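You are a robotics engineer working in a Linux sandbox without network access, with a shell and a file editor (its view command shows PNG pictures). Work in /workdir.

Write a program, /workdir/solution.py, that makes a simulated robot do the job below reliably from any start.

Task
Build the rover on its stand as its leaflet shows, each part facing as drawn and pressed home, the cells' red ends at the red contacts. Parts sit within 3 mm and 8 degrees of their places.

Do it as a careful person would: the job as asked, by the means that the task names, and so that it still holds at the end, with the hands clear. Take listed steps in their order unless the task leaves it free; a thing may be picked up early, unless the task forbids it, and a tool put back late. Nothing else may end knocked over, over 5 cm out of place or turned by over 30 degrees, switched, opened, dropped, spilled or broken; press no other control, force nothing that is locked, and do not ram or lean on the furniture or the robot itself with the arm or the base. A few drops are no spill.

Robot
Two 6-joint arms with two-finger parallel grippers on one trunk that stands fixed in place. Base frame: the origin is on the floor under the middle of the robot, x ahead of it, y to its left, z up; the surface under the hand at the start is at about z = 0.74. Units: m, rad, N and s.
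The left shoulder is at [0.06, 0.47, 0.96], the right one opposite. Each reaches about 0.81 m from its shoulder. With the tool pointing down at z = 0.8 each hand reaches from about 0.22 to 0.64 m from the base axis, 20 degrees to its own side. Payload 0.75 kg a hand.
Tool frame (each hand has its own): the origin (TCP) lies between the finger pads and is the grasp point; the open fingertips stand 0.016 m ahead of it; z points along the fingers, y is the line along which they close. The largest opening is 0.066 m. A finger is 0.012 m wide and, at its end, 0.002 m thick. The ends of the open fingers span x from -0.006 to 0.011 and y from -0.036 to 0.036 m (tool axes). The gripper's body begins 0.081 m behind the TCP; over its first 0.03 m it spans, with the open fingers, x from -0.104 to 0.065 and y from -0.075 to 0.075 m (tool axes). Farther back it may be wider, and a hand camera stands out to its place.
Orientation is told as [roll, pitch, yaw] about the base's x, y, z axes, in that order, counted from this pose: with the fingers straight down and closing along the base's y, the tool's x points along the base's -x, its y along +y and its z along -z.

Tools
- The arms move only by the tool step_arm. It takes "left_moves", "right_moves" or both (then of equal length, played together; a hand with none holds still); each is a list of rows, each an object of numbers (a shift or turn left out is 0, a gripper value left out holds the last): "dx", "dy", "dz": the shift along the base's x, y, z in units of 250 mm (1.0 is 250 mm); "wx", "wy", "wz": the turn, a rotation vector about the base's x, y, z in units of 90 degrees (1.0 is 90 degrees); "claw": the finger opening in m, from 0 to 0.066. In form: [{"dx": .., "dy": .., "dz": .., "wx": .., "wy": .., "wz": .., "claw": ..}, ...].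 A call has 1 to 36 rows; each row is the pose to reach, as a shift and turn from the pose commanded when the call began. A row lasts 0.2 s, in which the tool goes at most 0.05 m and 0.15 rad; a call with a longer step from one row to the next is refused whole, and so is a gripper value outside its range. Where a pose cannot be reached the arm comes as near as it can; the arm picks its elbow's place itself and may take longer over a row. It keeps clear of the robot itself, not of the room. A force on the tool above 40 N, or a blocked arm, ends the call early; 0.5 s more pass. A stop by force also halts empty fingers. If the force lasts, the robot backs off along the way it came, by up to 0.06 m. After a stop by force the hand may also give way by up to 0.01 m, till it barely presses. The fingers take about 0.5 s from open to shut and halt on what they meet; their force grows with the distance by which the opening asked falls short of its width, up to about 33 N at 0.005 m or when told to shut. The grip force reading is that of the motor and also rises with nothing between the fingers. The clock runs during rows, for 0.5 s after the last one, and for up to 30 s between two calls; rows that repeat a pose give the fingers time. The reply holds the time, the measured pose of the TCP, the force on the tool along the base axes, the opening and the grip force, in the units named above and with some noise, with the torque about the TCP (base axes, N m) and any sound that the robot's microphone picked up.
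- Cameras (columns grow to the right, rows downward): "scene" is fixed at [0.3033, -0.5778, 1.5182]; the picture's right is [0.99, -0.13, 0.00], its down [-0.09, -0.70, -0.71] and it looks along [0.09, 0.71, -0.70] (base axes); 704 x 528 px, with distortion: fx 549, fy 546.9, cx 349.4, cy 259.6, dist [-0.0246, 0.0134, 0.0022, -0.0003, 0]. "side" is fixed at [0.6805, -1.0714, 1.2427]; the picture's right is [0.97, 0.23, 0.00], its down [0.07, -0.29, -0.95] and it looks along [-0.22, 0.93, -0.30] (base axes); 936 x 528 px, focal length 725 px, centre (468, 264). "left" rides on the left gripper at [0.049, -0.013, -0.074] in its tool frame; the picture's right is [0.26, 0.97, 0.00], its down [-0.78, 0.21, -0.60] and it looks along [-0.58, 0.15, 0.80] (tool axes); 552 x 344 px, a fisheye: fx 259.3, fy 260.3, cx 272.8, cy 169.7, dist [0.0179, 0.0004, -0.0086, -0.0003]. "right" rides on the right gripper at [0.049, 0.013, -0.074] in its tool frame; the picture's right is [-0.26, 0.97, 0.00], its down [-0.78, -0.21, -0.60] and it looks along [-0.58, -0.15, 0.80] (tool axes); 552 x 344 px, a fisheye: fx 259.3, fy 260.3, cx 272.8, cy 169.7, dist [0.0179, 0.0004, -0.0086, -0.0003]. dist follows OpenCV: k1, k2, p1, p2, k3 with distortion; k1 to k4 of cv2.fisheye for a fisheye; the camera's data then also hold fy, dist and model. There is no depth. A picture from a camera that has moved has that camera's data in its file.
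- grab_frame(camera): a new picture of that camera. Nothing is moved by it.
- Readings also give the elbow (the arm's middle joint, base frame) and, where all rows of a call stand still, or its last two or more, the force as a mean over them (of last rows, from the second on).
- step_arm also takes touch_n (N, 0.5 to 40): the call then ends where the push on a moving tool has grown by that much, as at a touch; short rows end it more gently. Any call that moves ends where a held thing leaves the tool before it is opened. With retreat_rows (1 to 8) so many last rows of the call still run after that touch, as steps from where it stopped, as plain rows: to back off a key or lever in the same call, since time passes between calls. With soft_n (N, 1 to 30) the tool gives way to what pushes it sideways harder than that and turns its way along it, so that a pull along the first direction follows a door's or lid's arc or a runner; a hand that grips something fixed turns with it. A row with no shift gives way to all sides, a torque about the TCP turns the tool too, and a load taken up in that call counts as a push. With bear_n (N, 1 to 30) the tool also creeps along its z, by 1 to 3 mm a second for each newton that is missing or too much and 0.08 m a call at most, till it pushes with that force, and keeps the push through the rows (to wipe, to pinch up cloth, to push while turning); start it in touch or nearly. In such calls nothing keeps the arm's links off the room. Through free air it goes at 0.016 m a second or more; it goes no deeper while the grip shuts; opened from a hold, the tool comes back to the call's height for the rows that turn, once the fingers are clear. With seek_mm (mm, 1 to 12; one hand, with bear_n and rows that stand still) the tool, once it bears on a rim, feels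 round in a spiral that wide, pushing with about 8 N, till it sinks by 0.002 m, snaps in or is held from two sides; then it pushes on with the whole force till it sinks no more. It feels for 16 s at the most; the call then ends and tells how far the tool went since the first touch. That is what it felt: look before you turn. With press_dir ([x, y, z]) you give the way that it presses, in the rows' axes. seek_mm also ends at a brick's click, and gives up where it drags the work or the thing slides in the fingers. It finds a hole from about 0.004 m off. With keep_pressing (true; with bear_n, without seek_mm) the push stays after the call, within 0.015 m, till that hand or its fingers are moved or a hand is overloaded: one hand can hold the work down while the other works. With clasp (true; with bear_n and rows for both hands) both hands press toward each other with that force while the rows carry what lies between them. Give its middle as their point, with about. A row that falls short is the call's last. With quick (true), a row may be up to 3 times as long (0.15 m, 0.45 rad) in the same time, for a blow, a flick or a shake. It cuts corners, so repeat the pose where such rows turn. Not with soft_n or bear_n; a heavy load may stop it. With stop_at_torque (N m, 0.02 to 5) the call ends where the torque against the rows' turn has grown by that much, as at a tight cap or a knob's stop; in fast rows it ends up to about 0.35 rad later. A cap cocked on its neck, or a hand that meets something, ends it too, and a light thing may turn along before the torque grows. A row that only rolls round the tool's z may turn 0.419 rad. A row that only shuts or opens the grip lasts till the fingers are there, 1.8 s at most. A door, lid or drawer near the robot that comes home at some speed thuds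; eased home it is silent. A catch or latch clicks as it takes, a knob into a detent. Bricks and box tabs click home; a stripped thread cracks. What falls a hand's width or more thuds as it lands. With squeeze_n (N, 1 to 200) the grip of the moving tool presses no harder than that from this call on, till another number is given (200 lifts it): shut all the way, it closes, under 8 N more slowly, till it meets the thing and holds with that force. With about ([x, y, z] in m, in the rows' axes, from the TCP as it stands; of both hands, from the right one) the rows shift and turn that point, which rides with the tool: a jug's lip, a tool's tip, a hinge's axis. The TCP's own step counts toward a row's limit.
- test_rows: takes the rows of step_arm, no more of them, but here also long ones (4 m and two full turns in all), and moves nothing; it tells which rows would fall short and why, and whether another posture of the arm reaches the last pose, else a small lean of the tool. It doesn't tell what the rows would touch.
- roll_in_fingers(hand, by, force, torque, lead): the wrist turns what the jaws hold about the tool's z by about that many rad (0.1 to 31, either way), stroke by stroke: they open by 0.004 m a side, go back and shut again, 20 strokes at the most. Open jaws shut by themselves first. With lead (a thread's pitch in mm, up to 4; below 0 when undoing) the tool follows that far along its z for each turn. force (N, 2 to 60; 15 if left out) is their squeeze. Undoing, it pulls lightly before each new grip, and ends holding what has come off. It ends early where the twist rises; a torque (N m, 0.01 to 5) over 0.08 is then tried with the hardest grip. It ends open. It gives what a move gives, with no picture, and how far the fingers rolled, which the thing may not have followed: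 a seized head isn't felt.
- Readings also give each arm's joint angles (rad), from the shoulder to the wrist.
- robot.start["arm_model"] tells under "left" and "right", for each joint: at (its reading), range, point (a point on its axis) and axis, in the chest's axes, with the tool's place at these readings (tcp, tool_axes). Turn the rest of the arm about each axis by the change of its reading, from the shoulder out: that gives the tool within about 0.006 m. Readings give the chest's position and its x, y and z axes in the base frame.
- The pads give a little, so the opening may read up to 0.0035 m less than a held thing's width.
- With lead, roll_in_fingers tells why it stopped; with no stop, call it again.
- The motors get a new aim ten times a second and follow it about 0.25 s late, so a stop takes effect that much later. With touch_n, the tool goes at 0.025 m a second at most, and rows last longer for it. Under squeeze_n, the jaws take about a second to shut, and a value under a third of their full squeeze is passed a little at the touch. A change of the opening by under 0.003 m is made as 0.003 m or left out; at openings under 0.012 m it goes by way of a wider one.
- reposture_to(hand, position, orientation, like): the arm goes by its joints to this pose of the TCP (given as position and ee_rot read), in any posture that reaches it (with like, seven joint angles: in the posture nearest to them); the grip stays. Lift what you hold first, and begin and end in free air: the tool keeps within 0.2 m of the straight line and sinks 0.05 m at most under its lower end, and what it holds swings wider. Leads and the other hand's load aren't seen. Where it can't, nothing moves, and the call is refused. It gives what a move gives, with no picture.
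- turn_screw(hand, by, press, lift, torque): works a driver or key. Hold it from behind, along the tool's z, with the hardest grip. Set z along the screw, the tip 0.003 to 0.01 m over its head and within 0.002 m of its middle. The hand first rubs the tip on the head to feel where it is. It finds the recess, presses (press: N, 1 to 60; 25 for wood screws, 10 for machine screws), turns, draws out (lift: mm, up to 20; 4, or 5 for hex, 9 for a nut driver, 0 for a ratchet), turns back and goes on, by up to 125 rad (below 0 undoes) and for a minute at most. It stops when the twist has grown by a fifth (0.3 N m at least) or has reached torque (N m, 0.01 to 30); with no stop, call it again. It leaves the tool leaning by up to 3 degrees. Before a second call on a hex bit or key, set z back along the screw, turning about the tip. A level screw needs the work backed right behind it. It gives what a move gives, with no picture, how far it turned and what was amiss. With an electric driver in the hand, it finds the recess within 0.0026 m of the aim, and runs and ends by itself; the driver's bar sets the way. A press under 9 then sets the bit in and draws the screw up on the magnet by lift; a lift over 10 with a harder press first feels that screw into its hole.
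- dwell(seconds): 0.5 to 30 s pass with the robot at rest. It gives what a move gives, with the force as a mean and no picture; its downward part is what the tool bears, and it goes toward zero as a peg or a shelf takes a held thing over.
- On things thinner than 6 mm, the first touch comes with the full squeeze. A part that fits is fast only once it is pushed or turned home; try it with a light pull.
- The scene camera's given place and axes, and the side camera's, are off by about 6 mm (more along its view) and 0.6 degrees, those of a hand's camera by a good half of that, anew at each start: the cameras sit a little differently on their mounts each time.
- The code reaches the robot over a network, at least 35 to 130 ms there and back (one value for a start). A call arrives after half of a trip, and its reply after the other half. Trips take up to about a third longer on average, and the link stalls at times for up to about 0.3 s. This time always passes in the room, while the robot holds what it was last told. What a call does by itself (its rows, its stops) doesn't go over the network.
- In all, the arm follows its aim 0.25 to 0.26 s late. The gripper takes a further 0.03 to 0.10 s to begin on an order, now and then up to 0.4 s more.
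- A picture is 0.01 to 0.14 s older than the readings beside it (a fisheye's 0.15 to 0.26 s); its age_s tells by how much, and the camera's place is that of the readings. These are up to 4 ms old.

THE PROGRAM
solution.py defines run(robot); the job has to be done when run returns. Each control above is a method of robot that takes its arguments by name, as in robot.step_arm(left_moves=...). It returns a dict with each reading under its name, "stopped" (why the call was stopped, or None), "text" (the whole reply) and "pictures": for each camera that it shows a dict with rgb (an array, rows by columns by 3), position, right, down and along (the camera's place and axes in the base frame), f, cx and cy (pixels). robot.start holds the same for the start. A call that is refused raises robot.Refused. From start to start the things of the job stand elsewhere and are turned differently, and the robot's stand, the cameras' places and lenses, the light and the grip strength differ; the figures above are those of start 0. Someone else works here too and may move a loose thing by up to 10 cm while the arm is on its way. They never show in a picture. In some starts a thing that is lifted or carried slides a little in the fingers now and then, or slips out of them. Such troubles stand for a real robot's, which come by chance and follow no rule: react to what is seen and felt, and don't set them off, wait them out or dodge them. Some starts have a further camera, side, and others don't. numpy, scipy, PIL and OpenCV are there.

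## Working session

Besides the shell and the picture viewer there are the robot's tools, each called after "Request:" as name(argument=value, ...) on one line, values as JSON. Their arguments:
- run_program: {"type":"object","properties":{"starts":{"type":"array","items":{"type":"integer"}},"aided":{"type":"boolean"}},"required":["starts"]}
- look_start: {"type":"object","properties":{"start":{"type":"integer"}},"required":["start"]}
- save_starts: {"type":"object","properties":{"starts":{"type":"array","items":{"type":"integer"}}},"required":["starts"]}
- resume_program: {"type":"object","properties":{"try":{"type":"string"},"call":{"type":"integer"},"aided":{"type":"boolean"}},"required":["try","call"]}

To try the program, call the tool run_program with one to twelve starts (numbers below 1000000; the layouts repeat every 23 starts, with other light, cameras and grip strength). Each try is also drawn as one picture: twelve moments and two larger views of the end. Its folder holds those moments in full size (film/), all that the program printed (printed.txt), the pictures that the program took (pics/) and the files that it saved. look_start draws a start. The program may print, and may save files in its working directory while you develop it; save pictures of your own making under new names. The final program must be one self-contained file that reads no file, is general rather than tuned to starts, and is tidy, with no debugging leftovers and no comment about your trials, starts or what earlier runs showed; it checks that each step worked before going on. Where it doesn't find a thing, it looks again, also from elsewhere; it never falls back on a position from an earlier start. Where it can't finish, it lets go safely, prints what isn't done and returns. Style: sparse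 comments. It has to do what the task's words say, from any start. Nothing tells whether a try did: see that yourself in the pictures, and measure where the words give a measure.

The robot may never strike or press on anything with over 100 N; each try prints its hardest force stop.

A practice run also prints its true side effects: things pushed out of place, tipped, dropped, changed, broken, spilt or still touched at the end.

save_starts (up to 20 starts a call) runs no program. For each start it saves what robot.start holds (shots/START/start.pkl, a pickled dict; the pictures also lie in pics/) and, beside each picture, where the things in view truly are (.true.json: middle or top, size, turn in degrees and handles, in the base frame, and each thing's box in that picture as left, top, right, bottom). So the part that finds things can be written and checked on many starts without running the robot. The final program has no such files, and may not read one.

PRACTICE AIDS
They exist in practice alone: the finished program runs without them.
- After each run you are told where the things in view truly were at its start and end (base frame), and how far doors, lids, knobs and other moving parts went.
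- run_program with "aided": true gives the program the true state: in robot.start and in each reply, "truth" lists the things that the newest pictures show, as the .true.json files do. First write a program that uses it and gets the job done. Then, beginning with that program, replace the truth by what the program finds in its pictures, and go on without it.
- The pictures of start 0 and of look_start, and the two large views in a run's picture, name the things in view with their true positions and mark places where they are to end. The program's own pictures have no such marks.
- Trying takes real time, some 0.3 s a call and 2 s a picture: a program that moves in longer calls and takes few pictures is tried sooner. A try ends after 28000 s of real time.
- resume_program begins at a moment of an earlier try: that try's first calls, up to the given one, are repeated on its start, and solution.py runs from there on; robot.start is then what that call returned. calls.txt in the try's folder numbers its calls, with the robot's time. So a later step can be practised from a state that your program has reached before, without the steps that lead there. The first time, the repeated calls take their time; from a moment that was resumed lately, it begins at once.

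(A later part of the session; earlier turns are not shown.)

```bash
cd /workdir; cat src/f_bench.py src/g_parts.py
```

```text
# ---------------------------------------------------------------- the bench

class Trouble(Exception):
    """A step didn't work."""


CHASSIS, FIXTURES, BENCH = Shape(chassis()), Shape(fixtures(), 2), Shape(bench(), 20)
LEAFLET, LEAFLET_FOOT, LEAFLET_LEAN = Shape(leaflet(), 5), Shape(leaflet_foot(), 10), pose(R=rot(30.5 * DEG * EY))
NEXT_STATION = Shape(next_station(), 100)
STATION = [(CHASSIS, pose()), (FIXTURES, pose()), (BENCH, pose())]
looks_of = functools.cache(Looks)


@functools.cache
def finger_shape(gap, colour="blind"):
    return Shape(fingers(gap, colour), 1 if colour == "black" else 10)


def supporter(shape, clues, edge_share=1.0):
    """A function that scores poses of a shape by the mean support of several pictures."""
    def score(Ts, spread):
        total = 0
        for clue in clues:
            faces, edges = clue.scores(looks_of(shape), Ts, spread)
            total = total + faces + edge_share * edges
        return total / len(clues)
    return score


def find_station(picture):
    """The station's pose in the base frame, and the picture posed in the station's."""
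    picture = picture.posed(shifted(picture.T, (-450, 0, -740)), [(BENCH, pose())])
    score = supporter(CHASSIS, [Clues(picture, np.zeros(3), 600)])
    Ts = np.array([pose((x, y, 0), rot(EZ * yaw * DEG)) for x in range(-120, 121, 15)
                   for y in range(-300, 301, 15) for yaw in (-15, 0, 15)])
    Ts = Ts[np.argsort(-score(Ts, 16))[:6]]
    Ts, scores = anneal(score, Ts, CHASSIS.middle, np.outer([12, 8, 5, 3, 2], (1, 1, 0.3)), np.outer([6, 4, 2, 1, 1], EZ))
    T, _, (outline,) = fit_edges(CHASSIS, Ts[0], [(picture, [])], belief(10, (0.6, 0.6, 3)), (4, 3, 2), gap=2)
    if scores[0] < 0.1 or outline.weights.mean() < 0.15:
        raise Trouble("the chassis isn't in sight")
    eye, seen = picture.T[:3, 3], apply(T, 57 * EZ)
    seen = eye + (seen - eye) * (eye[2] - 57) / (eye[2] - seen[2])
    return pose(seen + (450, 0, 683), rot(EZ * rotvec(T)[2])), picture.posed(inv(T) @ picture.T, STATION)


class Bench:
    """The two arms and what is known of the things around them."""

    def __init__(self, robot, parts):
        self.link = Link(robot)
        self.arms = [Arm(self.link, name) for name in ("left", "right")]
        self.parts, self.scene_camera, self.margin = parts, None, 45
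        self.easel = [(LEAFLET, pose((170, y, 0)) @ LEAFLET_LEAN) for y in (-200, 200)]

    def other(self, arm):
        return self.arms[1 - self.arms.index(arm)]

    def bodies(self, *but):
        return STATION + self.easel + [(part.shape, part.T) for part in self.parts
                                       if part.T is not None and not part.holder and part not in but]

    def obstacles(self, *but):
        return self.bodies(*but) + [(NEXT_STATION, pose())]

    def hands(self, *but):
        """The fingers and what they hold, as bodies."""
        found = []
        for arm in self.arms:
            tool = arm.tool
            found.append((finger_shape(round(arm.gap) or -2), tool))
            if arm.load and arm.load not in but:
                found.append((arm.load.shape, tool @ arm.load.grip))
        return found

    # ------------------------------------------------------------ moving

    def bulk(self, arm, q, gap=None):
        """Spheres that fill an arm's hand, forearm and load at many joint readings."""
        Ts = arm.chain.forward(q + arm.calibration.offsets)
        error = between(arm.chain.forward(q[0] + arm.calibration.offsets), arm.calibration.predict(q[0])[0])
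        Ts[:, :3, 3] += error[:3]
        groups = [hand_at(Ts, arm.gap if gap is None else gap, arm.side), arm.limb(q)]
        if arm.load:
            points = apply(arm.load.grip, arm.load.skin)
            groups.append((points @ Ts[:, :3, :3].transpose(0, 2, 1) + Ts[:, None, :3, 3], np.ones(len(points))))
        return np.concatenate([c for c, _ in groups], 1), np.concatenate([r for _, r in groups])

    def room(self, arm, q, gap=None):
        """Clearance from the bench, the things on it and the other arm."""
        centres, radii = self.bulk(arm, q, gap)
        other = self.other(arm)
        theirs, sizes = self.bulk(other, other.q[None])
        return np.minimum(clearance(self.obstacles(), centres, radii, self.margin + 5), sphere_gap(centres, radii, theirs[0], sizes))

    def route(self, arm, goal, gap=None):
        """Joint waypoints that keep clear of everything, or None."""
        begin = arm.q
        ends = [self.room(arm, q[None], gap)[0] for q in (begin, goal)]
        lifts = [np.array([0, -a, b, 0, 0, 0]) for a, b in ((0, 0), (0.12, 0.04), (0.25, 0.15), (0.45, 0.4))]
        routes = [[begin, begin + a, goal + b, goal] for a in lifts for b in lifts]
        routes.sort(key=lambda r: np.abs(np.diff(r, axis=0)).sum())
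        for _ in range(120):
            a, b = (lifts[RANDOM.integers(4)] + RANDOM.normal(size=6) * (0.1, 0.05, 0.15, 0.1, 0.15, 0) for _ in "ab")
            middle = (begin + goal) / 2
            middle[:3] += RANDOM.random() * (arm.home[:3] - middle[:3]) + lifts[RANDOM.integers(4)][:3]
            routes.append([begin, begin + a * RANDOM.random(), middle, goal + b * RANDOM.random(), goal])
        best, fallback = -self.margin, None
        for route in routes:
            q = np.vstack([np.linspace(a, b, int((np.abs(b - a) * (40, 40, 30, 15, 15, 8)).max()) + 2) for a, b in zip(route, route[1:])])
            inner = np.array(route[1:-1])
            if (inner[:, 4] < min(0.2, begin[4])).any() or (inner[:, 2] < min(0.5, begin[2])).any() or (
                    np.abs(inner - JOINT_RANGE.mean(1)) > np.ptp(JOINT_RANGE, axis=1) / 2).any():
                continue
            way = np.r_[0, np.cumsum(np.linalg.norm(np.diff(arm.chain.forward(q)[:, :3, 3], axis=0), axis=1))]
            room = self.room(arm, q, gap)
            short = (room - np.minimum(self.margin, np.minimum(ends[0] + 0.2 * way, ends[1] + 0.2 * (way[-1] - way)) - 2)).min()
            if short >= 0:
                return route[1:]
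            if short > best and room.min() >= min(6, min(ends) - 1):
                best, fallback = short, route[1:]
        return fallback

    def travel(self, arm, goal, claw=None, pace=1.0):
        route = self.route(arm, goal, claw)
        if route is None:
            raise Trouble("no free way for the arm")
        if not arm.follow(route, pace, claw):
            raise Trouble("the arm was stopped on its way")

    @staticmethod
    def parked(arm):
        return np.abs(arm.q - arm.home)[:3].max() < 0.15

    def park(self, arm):
        if not self.parked(arm):
            self.travel(arm, np.r_[arm.home[:3], 0, arm.home[4], np.clip(arm.q[5], -1.5, 1.5)])

    # ------------------------------------------------------------ seeing

    def viewpoints(self, arm, target, distance, elevation=60, unlike=(), but=()):
        """Joint readings from which the hand's camera has a spot in view, with their costs, best first."""
        directions = sphere_points(260)
        directions = directions[directions[:, 2] > 0.25]
        hidden = cast(self.bodies(*but), target, directions)[0] < distance
        cost = 2 * np.abs(np.arcsin(directions[:, 2]) - elevation * DEG) + 6 * hidden
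        for eye in unlike:
            cost += 4 * np.maximum(1 - np.arccos(np.clip(directions @ unit(eye - target), -1, 1)) / (50 * DEG), 0)
        sight = swing((-0.36, -0.1 * arm.side, 1), EZ)
        R = np.array([swing(EZ, -d) for d in directions])[:, None] @ about(2, np.arange(16) * np.pi / 8) @ sight
        found = []
        for stretch in (1, 1.25, 1.6):
            Ts = poses((target + directions * distance * stretch)[:, None] - R @ arm.mount[:3, 3], R)
            q, strain = arm.strain(Ts)
            total = cost[:, None] + strain + 5 * (stretch - 1) + 0.5 * np.abs(q - arm.q).max(-1)
            found.append(np.c_[total.ravel(), q.reshape(-1, 6)])
        found = np.vstack(found)
        found = found[np.argsort(found[:, 0])[:np.isfinite(found[:, 0]).sum()]]
        for k in range(0, len(found), 200):
            some = found[k:k + 200]
            some = some[self.room(arm, some[:, 1:], None if arm.load else 66) > 0.7 * self.margin]
            if len(some) > 3:
                return some[:, 1:], some[:, 0]
        return [], [np.inf]

    def go_to_view(self, arm, target, distance, **wishes):
        for q in self.viewpoints(arm, np.array(target, float), distance, **wishes)[0][:12:3]:
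            route = self.route(arm, q, None if arm.load else 66)
            if route and arm.follow(route, claw=None if arm.load else 66):
                return
        raise Trouble("no place to look from")

    def posed(self, arm, picture, q, *but):
        if arm.grey is not None:
            picture.grey = arm.grey
        picture.hands = self.hands(*but)
        picture = picture.posed(arm.calibration.predict(q)[0] @ arm.mount, self.bodies(*but) + picture.hands)
        arm.grey = picture.grey
        return picture

    def look(self, arm, *but):
        """A picture from a hand; where it shows the chassis, it also teaches the arm where it is."""
        picture, q = self.link.picture(arm.name), arm.q
        self.sight_chassis(arm, self.posed(arm, picture, q), q)
        return self.posed(arm, picture, q, *but)

    def sight_chassis(self, arm, picture, q):
        tool, covariance = arm.calibration.predict(q)
        if np.linalg.norm(picture.T[:3, 3] - CHASSIS.middle) > 450:
            return False
        lever = np.eye(6)
        lever[:3, 3:] = np.cross(np.eye(3), -tool[:3, 3]).T
        covariance = lever @ covariance @ lever.T
        doubt, T = np.sqrt(np.trace(covariance[:3, :3])), pose()
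        others = [body for body in picture.bodies if body[0] is not CHASSIS]
        if doubt > 6:
            score = supporter(CHASSIS, [Clues(picture.posed(picture.T, [(BENCH, pose())]), CHASSIS.middle, 200)])
            Ts = np.array([nudged(T, step) for step in RANDOM.multivariate_normal(np.zeros(6), 1.5 * covariance, 600)])
            Ts = Ts[np.argsort(-score(Ts, 16))[:6]]
            T = anneal(score, Ts, CHASSIS.middle, (10, 8, 6, 4, 3, 2, 2, 1), (4, 3, 3, 2, 2, 1.5, 1, 1), 40)[0][0]
        widths = (8, 5, 3, 2) if doubt > 2.5 else (4, 2)
        T, info, (outline,) = fit_edges(CHASSIS, T, [(picture, others)], np.linalg.inv(2 * covariance), widths, pose(), 4)
        if outline.weights.sum() < 60 or outline.weights.mean() < 0.25:
            return False
        arm.calibration.add(q, inv(T) @ tool, lever.T @ (info / 4) @ lever)
        return True

    def overview(self):
        picture = self.link.picture("scene")
        picture.hands = self.hands()
        return picture.posed(self.scene_camera, self.bodies() + picture.hands)

    # ------------------------------------------------------------ getting ready

    def set_up(self):
        """Finds the station and the easel and calibrates both arms; gives the pictures taken."""
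        for arm in self.arms:
            arm.follow([arm.home], claw=66)
        origin, scene = find_station(self.link.picture("scene"))
        self.scene_camera = scene.T
        for arm in self.arms:
            arm.set_origin(origin)
        pictures = [scene]
        for arm in self.arms:
            pictures += self.calibrate(arm)
            self.park(arm)
        self.find_easel(pictures)
        self.margin = 20
        return pictures

    def calibrate(self, arm):
        shots = []
        for x, distance, elevation in ((0, 250, 60), (-40, 220, 45), (30, 220, 60), (-30, 210, 75)):
            self.go_to_view(arm, (x, 0, 95), distance - 35, elevation=elevation, unlike=[p.T[:3, 3] for p, _ in shots])
            shots.append((self.posed(arm, self.link.picture(arm.name), arm.q), arm.q))
        self.fit_mount(arm, [picture for picture, _ in shots])
        waiting = shots
        for _ in range(2):
            waiting = [(picture, q) for picture, q in waiting if not self.sight_chassis(arm, self.posed(arm, picture, q), q)]
        if len(waiting) > 2:
            raise Trouble(f"the {arm.name} hand can't make out the chassis")
        return [self.posed(arm, picture, q) for picture, q in shots]

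    @staticmethod
    def fit_mount(arm, pictures):
        """Finds how the camera sits on the hand from the outline of the fingers."""
        views = [(picture.posed(arm.mount, []), []) for picture in pictures]
        T = fit_edges(finger_shape(66, "black"), pose(), views, belief(3, 0.3), (30, 16, 8, 4, 2), gap=4, slack=(0.02, 0.01), rim=True)[0]
        arm.mount = inv(T) @ arm.mount

    def find_easel(self, pictures):
        score = supporter(LEAFLET, [Clues(picture.posed(picture.T, STATION), np.array([300.0, 0, 130]), 700) for picture in pictures])
        Ts = np.array([pose((x, y, 0), rot(EZ * yaw * DEG)) @ LEAFLET_LEAN for x in range(150, 351, 20)
                       for y in range(-250, 251, 25) for yaw in (-20, -10, 0, 10, 20)])
        Ts = Ts[np.argsort(-score(Ts, 30))[:4]]
        T = anneal(score, Ts, np.zeros(3), np.outer([20, 12, 8, 5, 3], (1, 1, 0)), np.outer([6, 4, 2, 1, 1], EZ))[0][0]
        self.easel = [(LEAFLET, T), (LEAFLET_FOOT, T @ inv(LEAFLET_LEAN))]


# ---------------------------------------------------------------- parts

class Kind:
    """A kind of part: its shape, telling colours, the side it lies safely on, where to pinch it and its symmetry."""

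    def __init__(self, solids, keys, underside, pinches, turns=1, axis=EZ, flips=False):
        self.shape, self.keys, self.axis, self.round = Shape(solids, 0.7), keys, axis, turns > 4
        self.pinches = pinches
        shape = self.shape
        self.symmetries = np.array([pose(shape.middle, rot(axis * 2 * np.pi * k / turns) @ flip) @ pose(-shape.middle)
                                    for flip in [np.eye(3), rot(EZ * np.pi)][:1 + flips] for k in range(turns)])
        self.skin = shape.points[np.argsort(shape.lot)[:70]]
        self.corners = shape.vertices[ConvexHull(shape.vertices).vertices]
        mass = shape.halves.prod(1)
        self.centre = mass @ shape.centres / mass.sum()
        planes = hull(self.corners)[0]
        heights = -(planes[:, :3] @ self.centre + planes[:, 3])
        self.downs = np.array([n for n, h in zip(planes[:, :3], heights) if (planes[:, :3] @ n * h - heights).max() < 1e-3])
        self.rests = []
        for down in self.downs:
            if all((self.symmetries[:, :3, :3] @ down @ R[2]).min() > -0.98 for R in self.rests):
                self.rests.append(swing(down, -EZ))
        self.lying = self.laid(swing(self.downs[np.argmax(self.downs @ underside)], -EZ), np.zeros(3))

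    def grasps(self):
        return Grasps(self)

    def lowest(self, Ts):
        return (Ts[..., 2, :3] @ self.corners.T).min(-1) + Ts[..., 2, 3]

    def laid(self, R, spot, floor=0.0):
        """Poses with the given rotations, their middle over a spot and their lowest point on a floor."""
        Ts = poses(spot - R @ self.shape.middle, R)
        Ts[..., 2, 3] += floor - self.lowest(Ts)
        return Ts

    def unrest(self, Ts):
        """How far poses are from lying flat on the mat, from 0 to 1."""
        tilt = np.arccos(np.clip((-Ts[:, 2, :3] @ self.downs.T).max(1), -1, 1))
        return 1 - np.exp(-(tilt / (10 * DEG)) ** 2 - (self.lowest(Ts) / 5) ** 2)

    def gap(self, A, B):
        """Shift of the middle and turn from pose A to pose B, symmetry aside."""
        traces = np.einsum("ij,kij->k", A[:3, :3].T @ B[:3, :3], self.symmetries[:, :3, :3])
        turn = np.arccos(np.clip((traces.max() - 1) / 2, -1, 1))
        if self.round:
            cosine = (A[:3, :3] @ self.axis) @ (B[:3, :3] @ self.axis)
            turn = np.arccos(min(1, abs(cosine) if len(self.symmetries) > 24 else max(cosine, -1)))
        return np.linalg.norm(apply(A, self.shape.middle) - apply(B, self.shape.middle)), turn

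    def distinct(self, Ts, count, shift, turn):
        kept = []
        for T in Ts:
            if len(kept) < count and all((np.array(self.gap(K, T)) > (shift, turn * DEG)).any() for K in kept):
                kept.append(T)
        return np.array(kept)

    def scorer(self, pictures, spot, reach):
        clues = [Clues(picture, spot, self.shape.radius + reach) for picture in pictures]
        support = supporter(self.shape, clues, 1.0 if self.keys else 2.0)
        return lambda Ts, spread: (support(Ts, spread) - 0.12 * self.unrest(Ts)
                                   - 0.05 * np.maximum(-self.lowest(Ts) - 2 - spread / 2, 0))

    def guesses(self, score, spot, doubt, known=()):
        """Likely poses of a loose part whose middle is about doubt mm from a spot; the best comes first."""
        R = (about(2, np.arange(36) * 10 * DEG)[:, None] @ np.array(self.rests)).reshape(-1, 3, 3)
        R = np.concatenate([np.resize(R, (1300, 3, 3)), Rotation.random(900, random_state=RANDOM).as_matrix()])
        Ts = self.laid(R, spot + RANDOM.normal(size=(len(R), 3)) * doubt * 0.6)
        lift = np.maximum(spot[2] - Ts[:, 2, :3] @ self.shape.middle - Ts[:, 2, 3], 0)
        Ts[:, 2, 3] += lift * (RANDOM.random(len(Ts)) < 0.4)
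        size = max(2.5, self.shape.radius / 6)
        Ts = self.distinct(Ts[np.argsort(-score(Ts, max(size, doubt / 2)))[:200]], 14, 2.5 * size, 28)
        Ts = np.concatenate([Ts, np.reshape(known, (-1, 4, 4))])
        turn = min(14, 400 / self.shape.radius)
        Ts = anneal(score, Ts, self.shape.middle, size * np.array([1, 0.8, 0.6, 0.5]), turn * np.array([1, 0.8, 0.6, 0.5]))[0]
        return anneal(score, self.distinct(Ts, 6, size, 15), self.shape.middle, size * np.array([0.5, 0.4, 0.3, 0.2, 0.15]),
                      turn * np.array([0.5, 0.4, 0.3, 0.2, 0.15]), 36)


PAD = np.array([1.8, 0, 11.0])


class Grasps:
    """Tool poses in a part's frame that pinch it, with their widths and costs."""

    def __init__(self, kind):
        Ts, widths, costs, family = map(np.concatenate, zip(*itertools.starmap(self.pinching, kind.pinches)))
        centres, radii = hand_at(Ts, widths + 6)
        free = clearance([(kind.shape, pose())], centres, radii, 3) > 0
        self.Ts, self.widths, self.costs = Ts[free], widths[free], costs[free]
        self.family = np.unique(family[free], axis=0, return_inverse=True)[1].ravel()
        self.laying = lying_cost(kind, self.Ts, self.widths)

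    @staticmethod
    def pinching(axis, centre, half, cost):
        """Grasps across a block: from all round, at several spots and depths."""
        closing, half = np.eye(3)["xyz".index(axis)], np.array(half, float)
        u, v = np.eye(3)[closing == 0]
        spots = [np.linspace(-1, 1, n) * (h - 3) if n > 1 else [0] for h in (half @ u, half @ v) for n in [min(int(h / 5.5) * 2 + 1, 5)]]
        angle, flip, a, b, back = np.array(list(itertools.product(range(0, 360, 15), (-1, 1), *spots, (0, 1.2, 2.4, 3.6)))).T
        y, z = np.outer(flip, closing), np.outer(np.cos(angle * DEG), u) + np.outer(np.sin(angle * DEG), v)
        R = np.stack([np.cross(y, z), y, z], -1)
        pads = np.outer(a, u) + np.outer(b, v) - back[:, None] * z
        patch = np.array([(i, 0, k) for i in range(-4, 5, 2) for k in range(-4, 5, 2)]) @ R.transpose(0, 2, 1) + pads[:, None]
        overlap = np.clip((half - np.abs(patch)) / 2 + 0.5, 0, 1)[..., closing == 0].prod(2).mean(1)
        overlap /= overlap.max()
        family = np.c_[angle // 30, flip, (pads + centre + back[:, None] * z) // 14, np.abs(y)]
        found = poses(pads + centre - R @ PAD, R), np.full(len(R), 2 * half @ closing), cost + 0.12 * back + 1.5 * (1 - overlap), family
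        return [x[overlap > 0.4] for x in found]

    def best(self, costs, count):
        """Indices of the cheapest grasps that differ from each other."""
        order = np.argsort(costs)[:np.isfinite(costs).sum()]
        return order[np.sort(np.unique(self.family[order], return_index=True)[1])][:count]


def tightness(room):
    return np.where(room > 0.2, 1.5 * np.exp(-np.abs(room)), np.inf)


def lying_cost(kind, Ts, widths):
    """What it costs to set a part down on the mat, or take it from there, with each grasp."""
    centres, radii = hand_at(Ts, widths + 6)
    up = (kind.lying @ kind.symmetries)[:, 2]
    up = np.unique(up.round(3), axis=0)
    return np.min([tightness((centres @ row[:3] + row[3] - radii).min(1)) + 2 * (1 + Ts[:, :3, 2] @ row[:3]) for row in up], 0)


# A pinch is a closing axis, the middle and half sizes of the block between the fingers, and a cost.
KINDS = {
    "cell": Kind(cell(), ("lime",), -EZ, [("x", (0, 0, 9), (9, 11, 4), 0)], 24, EY),
    "wheel": Kind(wheel(), ("yellow",), EY, [("x", (0, 0, 0), (27, 8, 4), 0), ("y", (0, 0, 21), (5.4, 10, 5), 0.5)], 24, EY, True),
    "computer": Kind(computer(), ("green",), -EZ, [
        ("y", (35.5, 0, 9.1), (8.4, 15.2, 7.5), 0.3), ("x", (35.5, 0, 9.1), (8.4, 10, 7.5), 0.6),
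        ("y", (-27, 0, 5.6), (4.6, 14.7, 4), 0.5), ("x", (-27, 0, 5.6), (4.6, 10, 4), 0.5),
        ("y", (6, 0, 3.9), (5, 12.2, 2.3), 1), ("x", (6, 0, 3.9), (12.2, 5, 2.3), 1),
        ("z", (0, 22, 0.8), (25, 5, 0.8), 1), ("z", (0, -22, 0.8), (25, 5, 0.8), 1)]),
    "bumper": Kind(bumper(), ("red",), EX, [("x", (0, 0, 14), (6, 40, 6), 0), ("z", (0, 33, 14), (6, 13, 6), 0.3),
                                            ("z", (0, -33, 14), (6, 13, 6), 0.3)], 2),
    "motor board": Kind(motor_board(), ("red", "blue"), -EX, [
        ("y", (0, 0, 8.3), (12, 20, 0.8), 0.5), ("y", (-7, 0, 13.5), (4.3, 19.3, 5.2), 0.3),
        ("x", (-7, 0, 14), (4.3, 5, 4.7), 0.5), ("x", (0, 0, 8.3), (12, 14, 0.8), 0.7),
        ("z", (7, 0, 8.7), (4, 5, 1.2), 0.7), ("y", (0, 0, 3.7), (2.2, 12.5, 3.7), 0.7)]),
    "range sensor": Kind(range_sensor(), ("teal",), -EX, [
        ("y", (0, 0, 21.5), (1.2, 22.5, 10.5), 0), ("x", (-6.2, 13, 21.8), (7.4, 5.4, 5.4), 0.3),
        ("x", (-6.2, -13, 21.8), (7.4, 5.4, 5.4), 0.3), ("y", (0, 0, 5.4), (1.2, 5, 5.4), 1)]),
    "fuse": Kind(fuse(), ("pink",), EX, [("y", (0, 0, 13.5), (2.5, 9.5, 6.5), 0), ("x", (0, 0, 13.5), (2.5, 5, 6.5), 0),
                                         ("z", (0, 0, 10), (2.5, 7, 10), 1.5)], 2),
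    "heat sink": Kind(heat_sink(), ("copper",), -EZ, [("y", (0, 0, 8), (10, 10, 8), 0), ("z", (0, 0, 8), (10, 10, 8), 1)], 4),
    "lamp": Kind(lamp(), ("orange",), -EZ, [("y", (0, 0, 14), (4, 7, 6), 0), ("y", (0, 0, 4), (3, 3.5, 4), 1.5)], 24),
    "scanner": Kind(scanner(), ("white",), -EZ, [("y", (0, 0, 23), (4, 21, 11), 0), ("y", (0, 0, 6), (4, 6, 5.4), 1.5)], 24),
    "mast": Kind(mast(), (), -EX, [("y", (0, 0, 43), (5.4, 6.6, 28), 0), ("x", (0, 0, 43), (8, 5.4, 28), 0),
                                   ("y", (-2, 0, 88), (10.9, 17, 13), 0.1), ("x", (-2, 0, 98), (11, 10, 4), 0.8)]),
}


class Part:
    """T is where it lies, None while that isn't known; grip is its pose in its holder's tool frame."""

    def __init__(self, name):
        self.name, self.kind = name, KINDS[name]
        self.shape, self.skin = self.kind.shape, self.kind.skin
        self.T = self.holder = self.grip = self.width = self.seat = None
        self.views, self.dismissed = [], []

    @property
    def middle(self):
        return apply(self.T, self.shape.middle)


class Seat:
    """A part's place on the chassis, the way it is pushed in and how deep it goes."""

    def __init__(self, name, at, depth, push=-EZ):
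        self.name, self.T, self.depth, self.push = name, pose(at), depth, push


SEATS = [Seat("cell", (24.0, 0, 56.5), 16), Seat("cell", (-9.8, 0, 56.5), 16),
         Seat("fuse", (63.6, -28.8, 56.4), 7), Seat("lamp", (-58.55, -30.75, 55.4), 8), Seat("lamp", (-58.55, 30.75, 55.4), 8),
         Seat("computer", (7.1, 0, 81.5), 6), Seat("heat sink", (13.1, 0, 83.9), 4), Seat("motor board", (-19.9, 0, 83.6), 7.5),
         Seat("scanner", (86.6, 0, 65.5), 12), Seat("bumper", (-104.25, 0, 55.05), 8),
         Seat("range sensor", (-81.4, 0, 58.4), 11), Seat("mast", (-55.55, 0, 56.45), 12)]
SEATS += [Seat("wheel", (x, side * 56.7, 40.7), 14, -side * EY) for side in (-1, 1) for x in (59.0, -44.5)]
RACKED = {"cell": [pose((x, 159.8, 4)) for x in (-75.7, -115.7)], "wheel": [pose((92.2, 171 + 46 * k, 31)) for k in range(4)]}
```

```bash
cd /workdir; cat src/h_search.py src/i_plan.py
```

```text
# ---------------------------------------------------------------- finding parts

LOOKOUTS = [(-90, 110), (-90, 300), (150, 320), (170, 120), (-90, -130), (-70, -340), (190, -340), (190, -130)]
FAINTEST = 0.25


class Missing(Trouble):
    """A part isn't where it was thought to be."""


def visibility(picture, points):
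    pixels = picture.project(points)
    return np.mean(picture.inside(pixels) & (sample(picture.backdrop[0], pixels) > np.linalg.norm(points - picture.T[:3, 3], axis=1) - 12))


class Chart:
    """Gathers the hints of several pictures on a grid over the bench."""

    def __init__(self, pictures):
        z, x, y = np.meshgrid((5, 15, 30, 66, 92), np.arange(-216, 341, 4.0), np.arange(-464, 433, 4.0), indexing="ij")
        self.pictures, self.points, self.size, self.rays = pictures, np.c_[x.ravel(), y.ravel(), z.ravel()], z.shape, []
        index = np.flatnonzero((np.abs(self.points[:, :2]) < (125, 60)).all(1) | (self.points[:, 2] < 50))
        self.weight = np.full(len(self.points), 0.4)
        for picture in pictures:
            pixels, reach = picture.project(self.points[index]), np.linalg.norm(self.points[index] - picture.T[:3, 3], axis=1)
            shown = picture.inside(pixels) & (sample(picture.backdrop[0], pixels) > reach - 15) & (picture.focal[0] / reach > 0.45)
            self.rays.append((index[shown], pixels[shown], np.minimum(picture.focal[0] / reach[shown], 1)))
            self.weight[index[shown]] += self.rays[-1][2]

    def spots(self, kind, taken, count):
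        """Places where the pictures agree on a kind's colours, or on unexplained edges; best first."""
        value, points = np.zeros(len(self.points)), self.points
        for picture, (index, pixels, weight) in zip(self.pictures, self.rays):
            hint = picture.hint(kind.keys)
            for shape, T in taken:
                corners = picture.project(apply(T, shape.vertices))
                if picture.inside(corners).any() and np.ptp(corners, axis=0).max() < 400:
                    outline = cv2.convexHull(corners.round().astype(np.int32))
                    cv2.polylines(cv2.fillConvexPoly(hint, outline, 0), [outline], True, 0, 7)
            value[index] += weight * np.sqrt(sample(hint, pixels))
        value = (value / self.weight) ** 2 * (1 - points[:, 2] / 400)
        value = np.ravel([cv2.GaussianBlur(layer, (0, 0), kind.shape.radius / 16 + 0.3) for layer in value.reshape(self.size)])
        found, top = [], value.max()
        while len(found) < count and value.max() > max(0.15 * top, 0.003):
            found.append(points[value.argmax()])
            value[np.linalg.norm(points[:, :2] - found[-1][:2], axis=1) < kind.shape.radius + 8] = 0
        return found


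class Finder(Bench):
    """Finds the parts and keeps track of them."""

    def refreshed(self, picture, *but):
        return picture.posed(picture.T, self.bodies(*but) + picture.hands)

    def witnesses(self, pictures, spot, part):
        """The pictures that show a spot best, with all else that is known drawn in."""
        points = spot + sphere_points(30) * (1, 1, 0.2) * part.shape.radius
        worth = [visibility(p, points) ** 2 * p.focal[0] / np.linalg.norm(spot - p.T[:3, 3]) for p in pictures]
        return [self.refreshed(pictures[k], part) for k in np.argsort(worth)[:-5:-1] if worth[k] > 0.25 * max(worth)]

    def identify(self, part, chart):
        """Searches a chart's pictures for a part."""
        kind, pictures, best = part.kind, chart.pictures, FAINTEST
        taken = [(other.shape, other.T) for other in self.parts if other.T is not None and not other.holder]
        for T in RACKED.get(part.name, ()):
            spot = apply(T, part.shape.middle)
            views = self.witnesses(pictures, spot, part)
            if views and all(apart(T, other)[0] > 15 for _, other in taken + part.dismissed) and (
                    kind.scorer(views, spot, 10)(T[None], 3)[0] > FAINTEST):
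                part.T = T
                return
        for spot in chart.spots(kind, taken + part.dismissed, 6):
            views = self.witnesses(pictures, spot, part)
            if views:
                Ts, scores = kind.guesses(kind.scorer(views, spot, 35), spot, 4 + part.shape.radius / 4)
                if scores[0] > best:
                    part.T, best = Ts[0], scores[0]
                dbg("identify", part.name, spot, scores[:2], len(views))
            if best > 0.8:
                break

    def lost(self):
        return sorted((part for part in self.parts if part.T is None and not part.holder), key=lambda part: list(KINDS).index(part.name))

    def observer(self, spot, distance, **wishes):
        """Brings the hand that has the better view of a spot there."""
        costs = [self.viewpoints(arm, spot, distance, **wishes)[1][0] + 1.5 * self.parked(arm) + 100 * bool(arm.load) for arm in self.arms]
        arm = self.arms[np.argmin(costs)]
        self.park(self.other(arm))
        self.go_to_view(arm, spot, distance, **wishes)
        return arm

    def survey(self, near=None, pictures=()):
        """Looks for the parts whose place isn't known: round a spot first, then all over the bench."""
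        rounds = [(LOOKOUTS, 75), (np.array(LOOKOUTS[::-1]) + (25, 20), 55)]
        if near is not None:
            rounds.insert(0, ([near[:2] + offset for offset in ((0, 40), (0, -40))], 65))
        margin, self.margin = self.margin, 45
        for spots, elevation in rounds:
            pictures = list(pictures)
            for spot in spots:
                try:
                    arm = self.observer(np.r_[spot, 10], 290, elevation=elevation, unlike=[p.T[:3, 3] for p in pictures[-1:]])
                    pictures.append(self.look(arm))
                except Trouble:
                    continue
            for arm in self.arms:
                self.park(arm)
            chart = Chart(pictures + [self.overview()])
            for part in self.lost():
                self.identify(part, chart)
            if not self.lost():
                break
        self.margin = margin

    def examine(self, part):
        """Looks at a loose part from close by and fixes its pose."""
        spot, part.views = part.middle, []
        for elevation in (70, 45, 50):
            arm = self.observer(spot, 120 + part.shape.radius, elevation=elevation, unlike=[p.T[:3, 3] for p in part.views], but=[part])
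            part.views.append(self.look(arm, part))
            if len(part.views) > 1:
                Ts, scores = part.kind.guesses(part.kind.scorer(part.views, spot, 20), spot, 6, [part.T])
                rival = [s for T, s in zip(Ts, scores) if part.kind.gap(Ts[0], T)[1] > 25 * DEG]
                dbg("examine", part.name, scores[:3], rival[:1], part.kind.gap(part.T, Ts[0]))
                if scores[0] > 0.5 and max(rival, default=0) < 0.9 * scores[0]:
                    break
        if scores[0] < FAINTEST:
            part.dismissed = part.dismissed[-2:] + [(part.shape, part.T)]
            raise Missing(f"the {part.name} isn't where it was seen")
        part.T = fit_edges(part.shape, Ts[0], [(p, p.bodies) for p in part.views], belief(3, 6), (6, 4, 2), gap=2)[0]

    @staticmethod
    def match(part, T, picture, shift, turn, R=np.eye(3)):
        """A part's pose in one picture, near T by these errors along the axes R, and the support for it."""
        shape, middle = part.shape, apply(T, part.shape.middle)
        prior = belief(shift, turn, R)
        support = supporter(shape, [Clues(picture, middle, shape.radius + 3 * np.max(shift))], 1.0 if part.kind.keys else 2.0)

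        def score(Ts, spread):
            steps = np.c_[Ts[:, :3, :3] @ shape.middle + Ts[:, :3, 3] - middle, Rotation.from_matrix(Ts[:, :3, :3] @ T[:3, :3].T).as_rotvec()]
            return support(Ts, spread) - 0.01 * ((steps @ prior) * steps).sum(1)

        scale = np.array([1, 0.7, 0.5, 0.3, 0.2])
        Ts, scores = anneal(score, np.array([T] * 3), shape.middle, scale * np.max(shift), scale * np.max(turn), 50)
        lever = np.eye(6)
        lever[:3, 3:] = np.cross(np.eye(3), middle - T[:3, 3]).T
        found, info, (outline,) = fit_edges(shape, Ts[0], [(picture, picture.bodies)], lever.T @ prior @ lever, (5, 3, 2), T, 2)
        dbg_match(part, T, found, picture, outline, scores[0])
        return found, scores[0]


# ---------------------------------------------------------------- planning

HANDOVER, RELAY, SKEW = 6.0, 5.0, 0.14
OPEN, RELEASE, STANDOFF = 9.0, 4.0, 35.0
BACK = pose((0, 0, -STANDOFF))


def hardship(arm, Ts, widths, opening, obstacles, also=(), slack=0.0):
    """How awkward and how tight each tool pose is; inf where it, or it shifted in these ways, can't be taken."""
    shape = Ts.shape[:-2]
    Ts, widths = Ts.reshape(-1, 4, 4), np.broadcast_to(widths, shape).ravel()
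    index = np.flatnonzero(Ts[:, 2, 3] - 110 * Ts[:, 2, 2] > 25)
    cost, q = np.full(len(Ts), np.inf), np.zeros((len(Ts), 6))
    q[index], cost[index] = arm.strain(Ts[index])
    for shift in also:
        index = np.flatnonzero(np.isfinite(cost))
        cost[index] += 0.2 * arm.strain(poses(Ts[index, :3, 3] + shift, Ts[index, :3, :3]))[1]
    room = np.full(len(Ts), 5.0)
    for spheres in (lambda k: arm.limb(q[k]), lambda k: hand_at(Ts[k], widths[k] + opening, arm.side), lambda k: hand_at(Ts[k], widths[k], arm.side)):
        index = np.flatnonzero(np.isfinite(cost) & (room > 0))
        for k in np.array_split(index, len(index) // 3000 + 1):
            room[k] = np.minimum(room[k], clearance(obstacles, *spheres(k), 5) + slack)
    return (cost + tightness(room)).reshape(shape)


def skewed(Ts, skew):
    """Tool poses turned about their pads, by angles about the vertical and about the level line across the jaws."""
    R = about(2, np.full(Ts.shape[:-2], skew[0] * DEG))
    if skew[1]:
        across = unit(np.cross(Ts[..., :3, 1], EZ)).reshape(-1, 3)
        R = R @ Rotation.from_rotvec(across * skew[1] * DEG).as_matrix().reshape(R.shape)
    R = R @ Ts[..., :3, :3]
    return poses(Ts[..., :3, :3] @ PAD + Ts[..., :3, 3] - R @ PAD, R)


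class Plan:
    """What each grasp of a part costs each arm on the way to a seat, regrasps included."""

    def __init__(self, bench, part, seat):
        self.bench, self.part, self.seat = bench, part, seat
        self.kind, self.grasps = part.kind, part.kind.grasps
        self.values = {arm: self.seating(arm, self.grasps.Ts, self.grasps.widths).min(1) for arm in bench.arms}
        self.sweeps = 0

    def seating(self, arm, Gs, widths, slack=0.0):
        """The cost of seating the part with each grasp, in each of its like poses."""
        seat = self.seat
        Ts = seat.T @ self.kind.symmetries @ Gs[:, None]
        lever = np.cross(Ts[..., :3, :3] @ PAD + Ts[..., :3, 3] - seat.T[:3, 3], seat.push)
        lean = np.arccos(np.clip(Ts[..., :3, 2] @ seat.push, -1, 1))
        cost = 0.1 * np.abs((lever * Ts[..., :3, 1]).sum(-1)) + 0.04 * length(lever) + (lean / (48 * DEG)) ** 2
        return cost + hardship(arm, Ts, widths[:, None], RELEASE, self.bench.obstacles(self.part), [-(seat.depth + 25) * seat.push], slack)

    def worth(self, arm):
        return self.values[arm] + self.grasps.costs

    def takers(self, arm, G, width):
        """Grasps with which the other arm could take the part over: costs, indices and poses in the part's frame."""
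        taker, grasps, symmetries = self.bench.other(arm), self.grasps, self.kind.symmetries
        index = grasps.best(self.worth(taker), 600 // len(symmetries))
        index = np.union1d(index, np.argsort(self.worth(taker))[:600 // len(symmetries)])
        Gs, index = (symmetries @ grasps.Ts[index, None]).reshape(-1, 4, 4), index.repeat(len(symmetries))
        facing = Gs[:, :3, 2] @ G[:3, 2]
        cost = HANDOVER + self.worth(taker)[index] + 1.5 * (1 + facing) ** 2
        keep = np.flatnonzero(np.isfinite(cost) & (facing < 0.3))
        keep = keep[np.argsort(cost[keep])[:250]]
        mine, sizes = hand_at(np.array([G, G]), np.array([width - 2, width + RELEASE]), arm.side)
        room = sphere_gap(*hand_at(Gs[keep], grasps.widths[index[keep]] + OPEN / 2, taker.side), mine.reshape(-1, 3), np.tile(sizes, 2) + 2)
        cost = cost[keep] + tightness(room / 3)
        order = np.argsort(cost)[:np.isfinite(cost).sum()]
        return cost[order], index[keep[order]], Gs[keep[order]]

    def lying_value(self):
        return RELAY + min((self.worth(arm) + self.grasps.laying).min() for arm in self.values)

    def sweep(self, favourites):
        """Allows for one more regrasp."""
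        lying, updates = self.lying_value(), {}
        for arm, values in self.values.items():
            updates[arm] = np.minimum(values, lying + self.grasps.laying)
            spread = self.grasps.best(self.grasps.costs + self.grasps.laying, 24)
            for k in np.union1d(self.grasps.best(favourites[arm], 24), spread):
                if updates[arm][k] > HANDOVER + self.worth(self.bench.other(arm)).min():
                    updates[arm][k] = self.takers(arm, self.grasps.Ts[k], self.grasps.widths[k])[0].min(initial=updates[arm][k])
        self.values, self.sweeps = updates, self.sweeps + 1

    def picking(self, arm, T, index, skew=(0, 0)):
        """Tool poses that take the part from pose T with these grasps, and their costs."""
        Ts = skewed(T @ self.kind.symmetries @ self.grasps.Ts[index, None], skew)
        cost = hardship(arm, Ts, self.grasps.widths[index, None], OPEN + 0.3 * np.abs(skew).sum(), self.bench.obstacles(self.part), [25 * EZ])
        return Ts, cost + 1 + Ts[..., 2, 2] + SKEW * np.abs(skew) @ (1, 1.5)

    def clear_way(self, arm, T, width):
        Ts = np.array([T @ pose((0, 0, -STANDOFF * k)) for k in (0.3, 0.6, 1)])
        return np.isfinite(hardship(arm, Ts, width, OPEN, self.bench.obstacles(self.part))).all()

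    def picks(self):
        """The ways to pick the part up, best first: arm, grasp, its like pose and its skew."""
        everything, found = np.arange(len(self.grasps.Ts)), []
        for skews in ([(0, 0)], [(15, 0), (-15, 0), (0, 12), (0, -12)], [(a, b) for a in (-30, 0, 30) for b in (-24, 0, 24) if a or b]):
            if min((cost.min() for *_, cost in found), default=np.inf) > 2.5:
                found += [(arm, skew, self.picking(arm, self.part.T, everything, skew)[1]) for arm in self.values for skew in skews]
        favourites = {arm: np.min([cost.min(1) for other, _, cost in found if other is arm], 0) + self.grasps.costs for arm in self.values}
        least = min(favourites[arm].min() for arm in self.values) + min(self.worth(arm).min() for arm in self.values)
        while self.sweeps < 3 and min((favourites[arm] + self.values[arm]).min() for arm in self.values) > least + RELAY * (self.sweeps + 1) + 3 * self.sweeps:
            self.sweep(favourites)
        ways = []
        for arm, skew, cost in found:
            total = cost.min(1) + self.worth(arm)
            ways += [(total[k], arm, k, cost[k].argmin(), skew) for k in self.grasps.best(total, 12)]
        for total, arm, k, like, skew in sorted(ways, key=lambda way: way[0]):
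            G = self.kind.symmetries[like] @ self.grasps.Ts[k]
            if self.clear_way(arm, skewed(self.part.T @ G, skew), self.grasps.widths[k]):
                dbg("pick", self.part.name, arm.name, "total %.1f value %.1f" % (total, self.values[arm][k]), "sweeps", self.sweeps, skew, self.grasps.widths[k], G[:3, 2], apply(G, PAD))
                yield arm, G, self.grasps.widths[k], skew

    def meetings(self, arm, G, width):
        """Poses of the part in the air at which the other arm can take it, with that arm's grasp; best first."""
        taker, obstacles, found = self.bench.other(arm), self.bench.obstacles(self.part), []
        costs, index, Gs = self.takers(arm, G, width)
        middle = (arm.chain.shoulder + taker.chain.shoulder) / 2 * (1, 1, 0)
        Ts = poses(middle + RANDOM.uniform((230, -200, 70), (380, 200, 260), (6000, 3)), Rotation.random(6000, random_state=RANDOM).as_matrix())
        Ts = Ts @ pose(-apply(G, PAD))
        own = arm.strain(Ts @ G)[1] + (Ts @ G)[:, 2, 3] / 200
        Ts, own = Ts[np.isfinite(own)], own[np.isfinite(own)]
        for k in np.sort(np.unique(self.grasps.family[index], return_index=True)[1])[:6]:
            wide = self.grasps.widths[index[k]]
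            cost = costs[k] + own + taker.strain(Ts @ Gs[k])[1] + taker.strain(Ts @ Gs[k] @ BACK)[1]
            some = np.argsort(cost)[:min(60, np.isfinite(cost).sum())]
            for hand, grasp, gap in ((arm, G, width), (taker, Gs[k], wide)):
                centres, radii = hand_at(Ts[some] @ grasp, gap + OPEN, hand.side)
                cost[some] += tightness(clearance(obstacles, centres, radii + 25) / 10) + hardship(hand, Ts[some] @ grasp @ BACK, gap, OPEN, obstacles)
            found += [(cost[j], Ts[j], Gs[k], wide) for j in some if np.isfinite(cost[j])]
        return sorted(found, key=lambda way: way[0])

    def relays(self, arm, G, width):
        """Poses on the mat in which to leave the part for a better grasp, with their costs; best first."""
        kind, obstacles = self.kind, self.bench.obstacles(self.part)
        spots = RANDOM.uniform((-175, -370, 0), (250, 370, 0), (900, 3))
        others = [body for body in obstacles if body[0] is not BENCH]
        spots = spots[clearance(others, spots[:, None] + 5 * EZ, np.ones(1), 80) > self.part.shape.radius + 8]
        Ts = poses(spots[RANDOM.integers(len(spots), size=3000)], about(2, RANDOM.uniform(0, 2 * np.pi, 3000))) @ kind.lying
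        Ts = Ts @ kind.symmetries[RANDOM.integers(len(kind.symmetries), size=len(Ts))]
        cost = hardship(arm, Ts @ G, width, OPEN, obstacles, [40 * EZ])
        Ts, cost = Ts[np.isfinite(cost)][:300], cost[np.isfinite(cost)][:300]
        onward = np.full(len(Ts), np.inf)
        for taker in self.values:
            index = self.grasps.best(self.worth(taker) + self.grasps.laying, 12)
            tools = Ts[:, None, None] @ kind.symmetries @ self.grasps.Ts[index, None]
            rough = taker.strain(tools)[1] + 2 * (1 + tools[..., 2, 2]) + np.where(tools[..., 2, 2] < -0.6, 0, np.inf)
            rough = (rough.min(2) + self.worth(taker)[index]).min(1, initial=np.inf)
            for j in np.argsort(cost + rough)[:min(12, np.isfinite(rough).sum())]:
                onward[j] = min(onward[j], (self.picking(taker, Ts[j], index)[1].min(1) + self.worth(taker)[index]).min())
        cost = RELAY + cost + onward
        return [(cost[j], Ts[j]) for j in np.argsort(cost)[:np.isfinite(cost).sum()] if self.clear_way(arm, Ts[j] @ G, width)]
```

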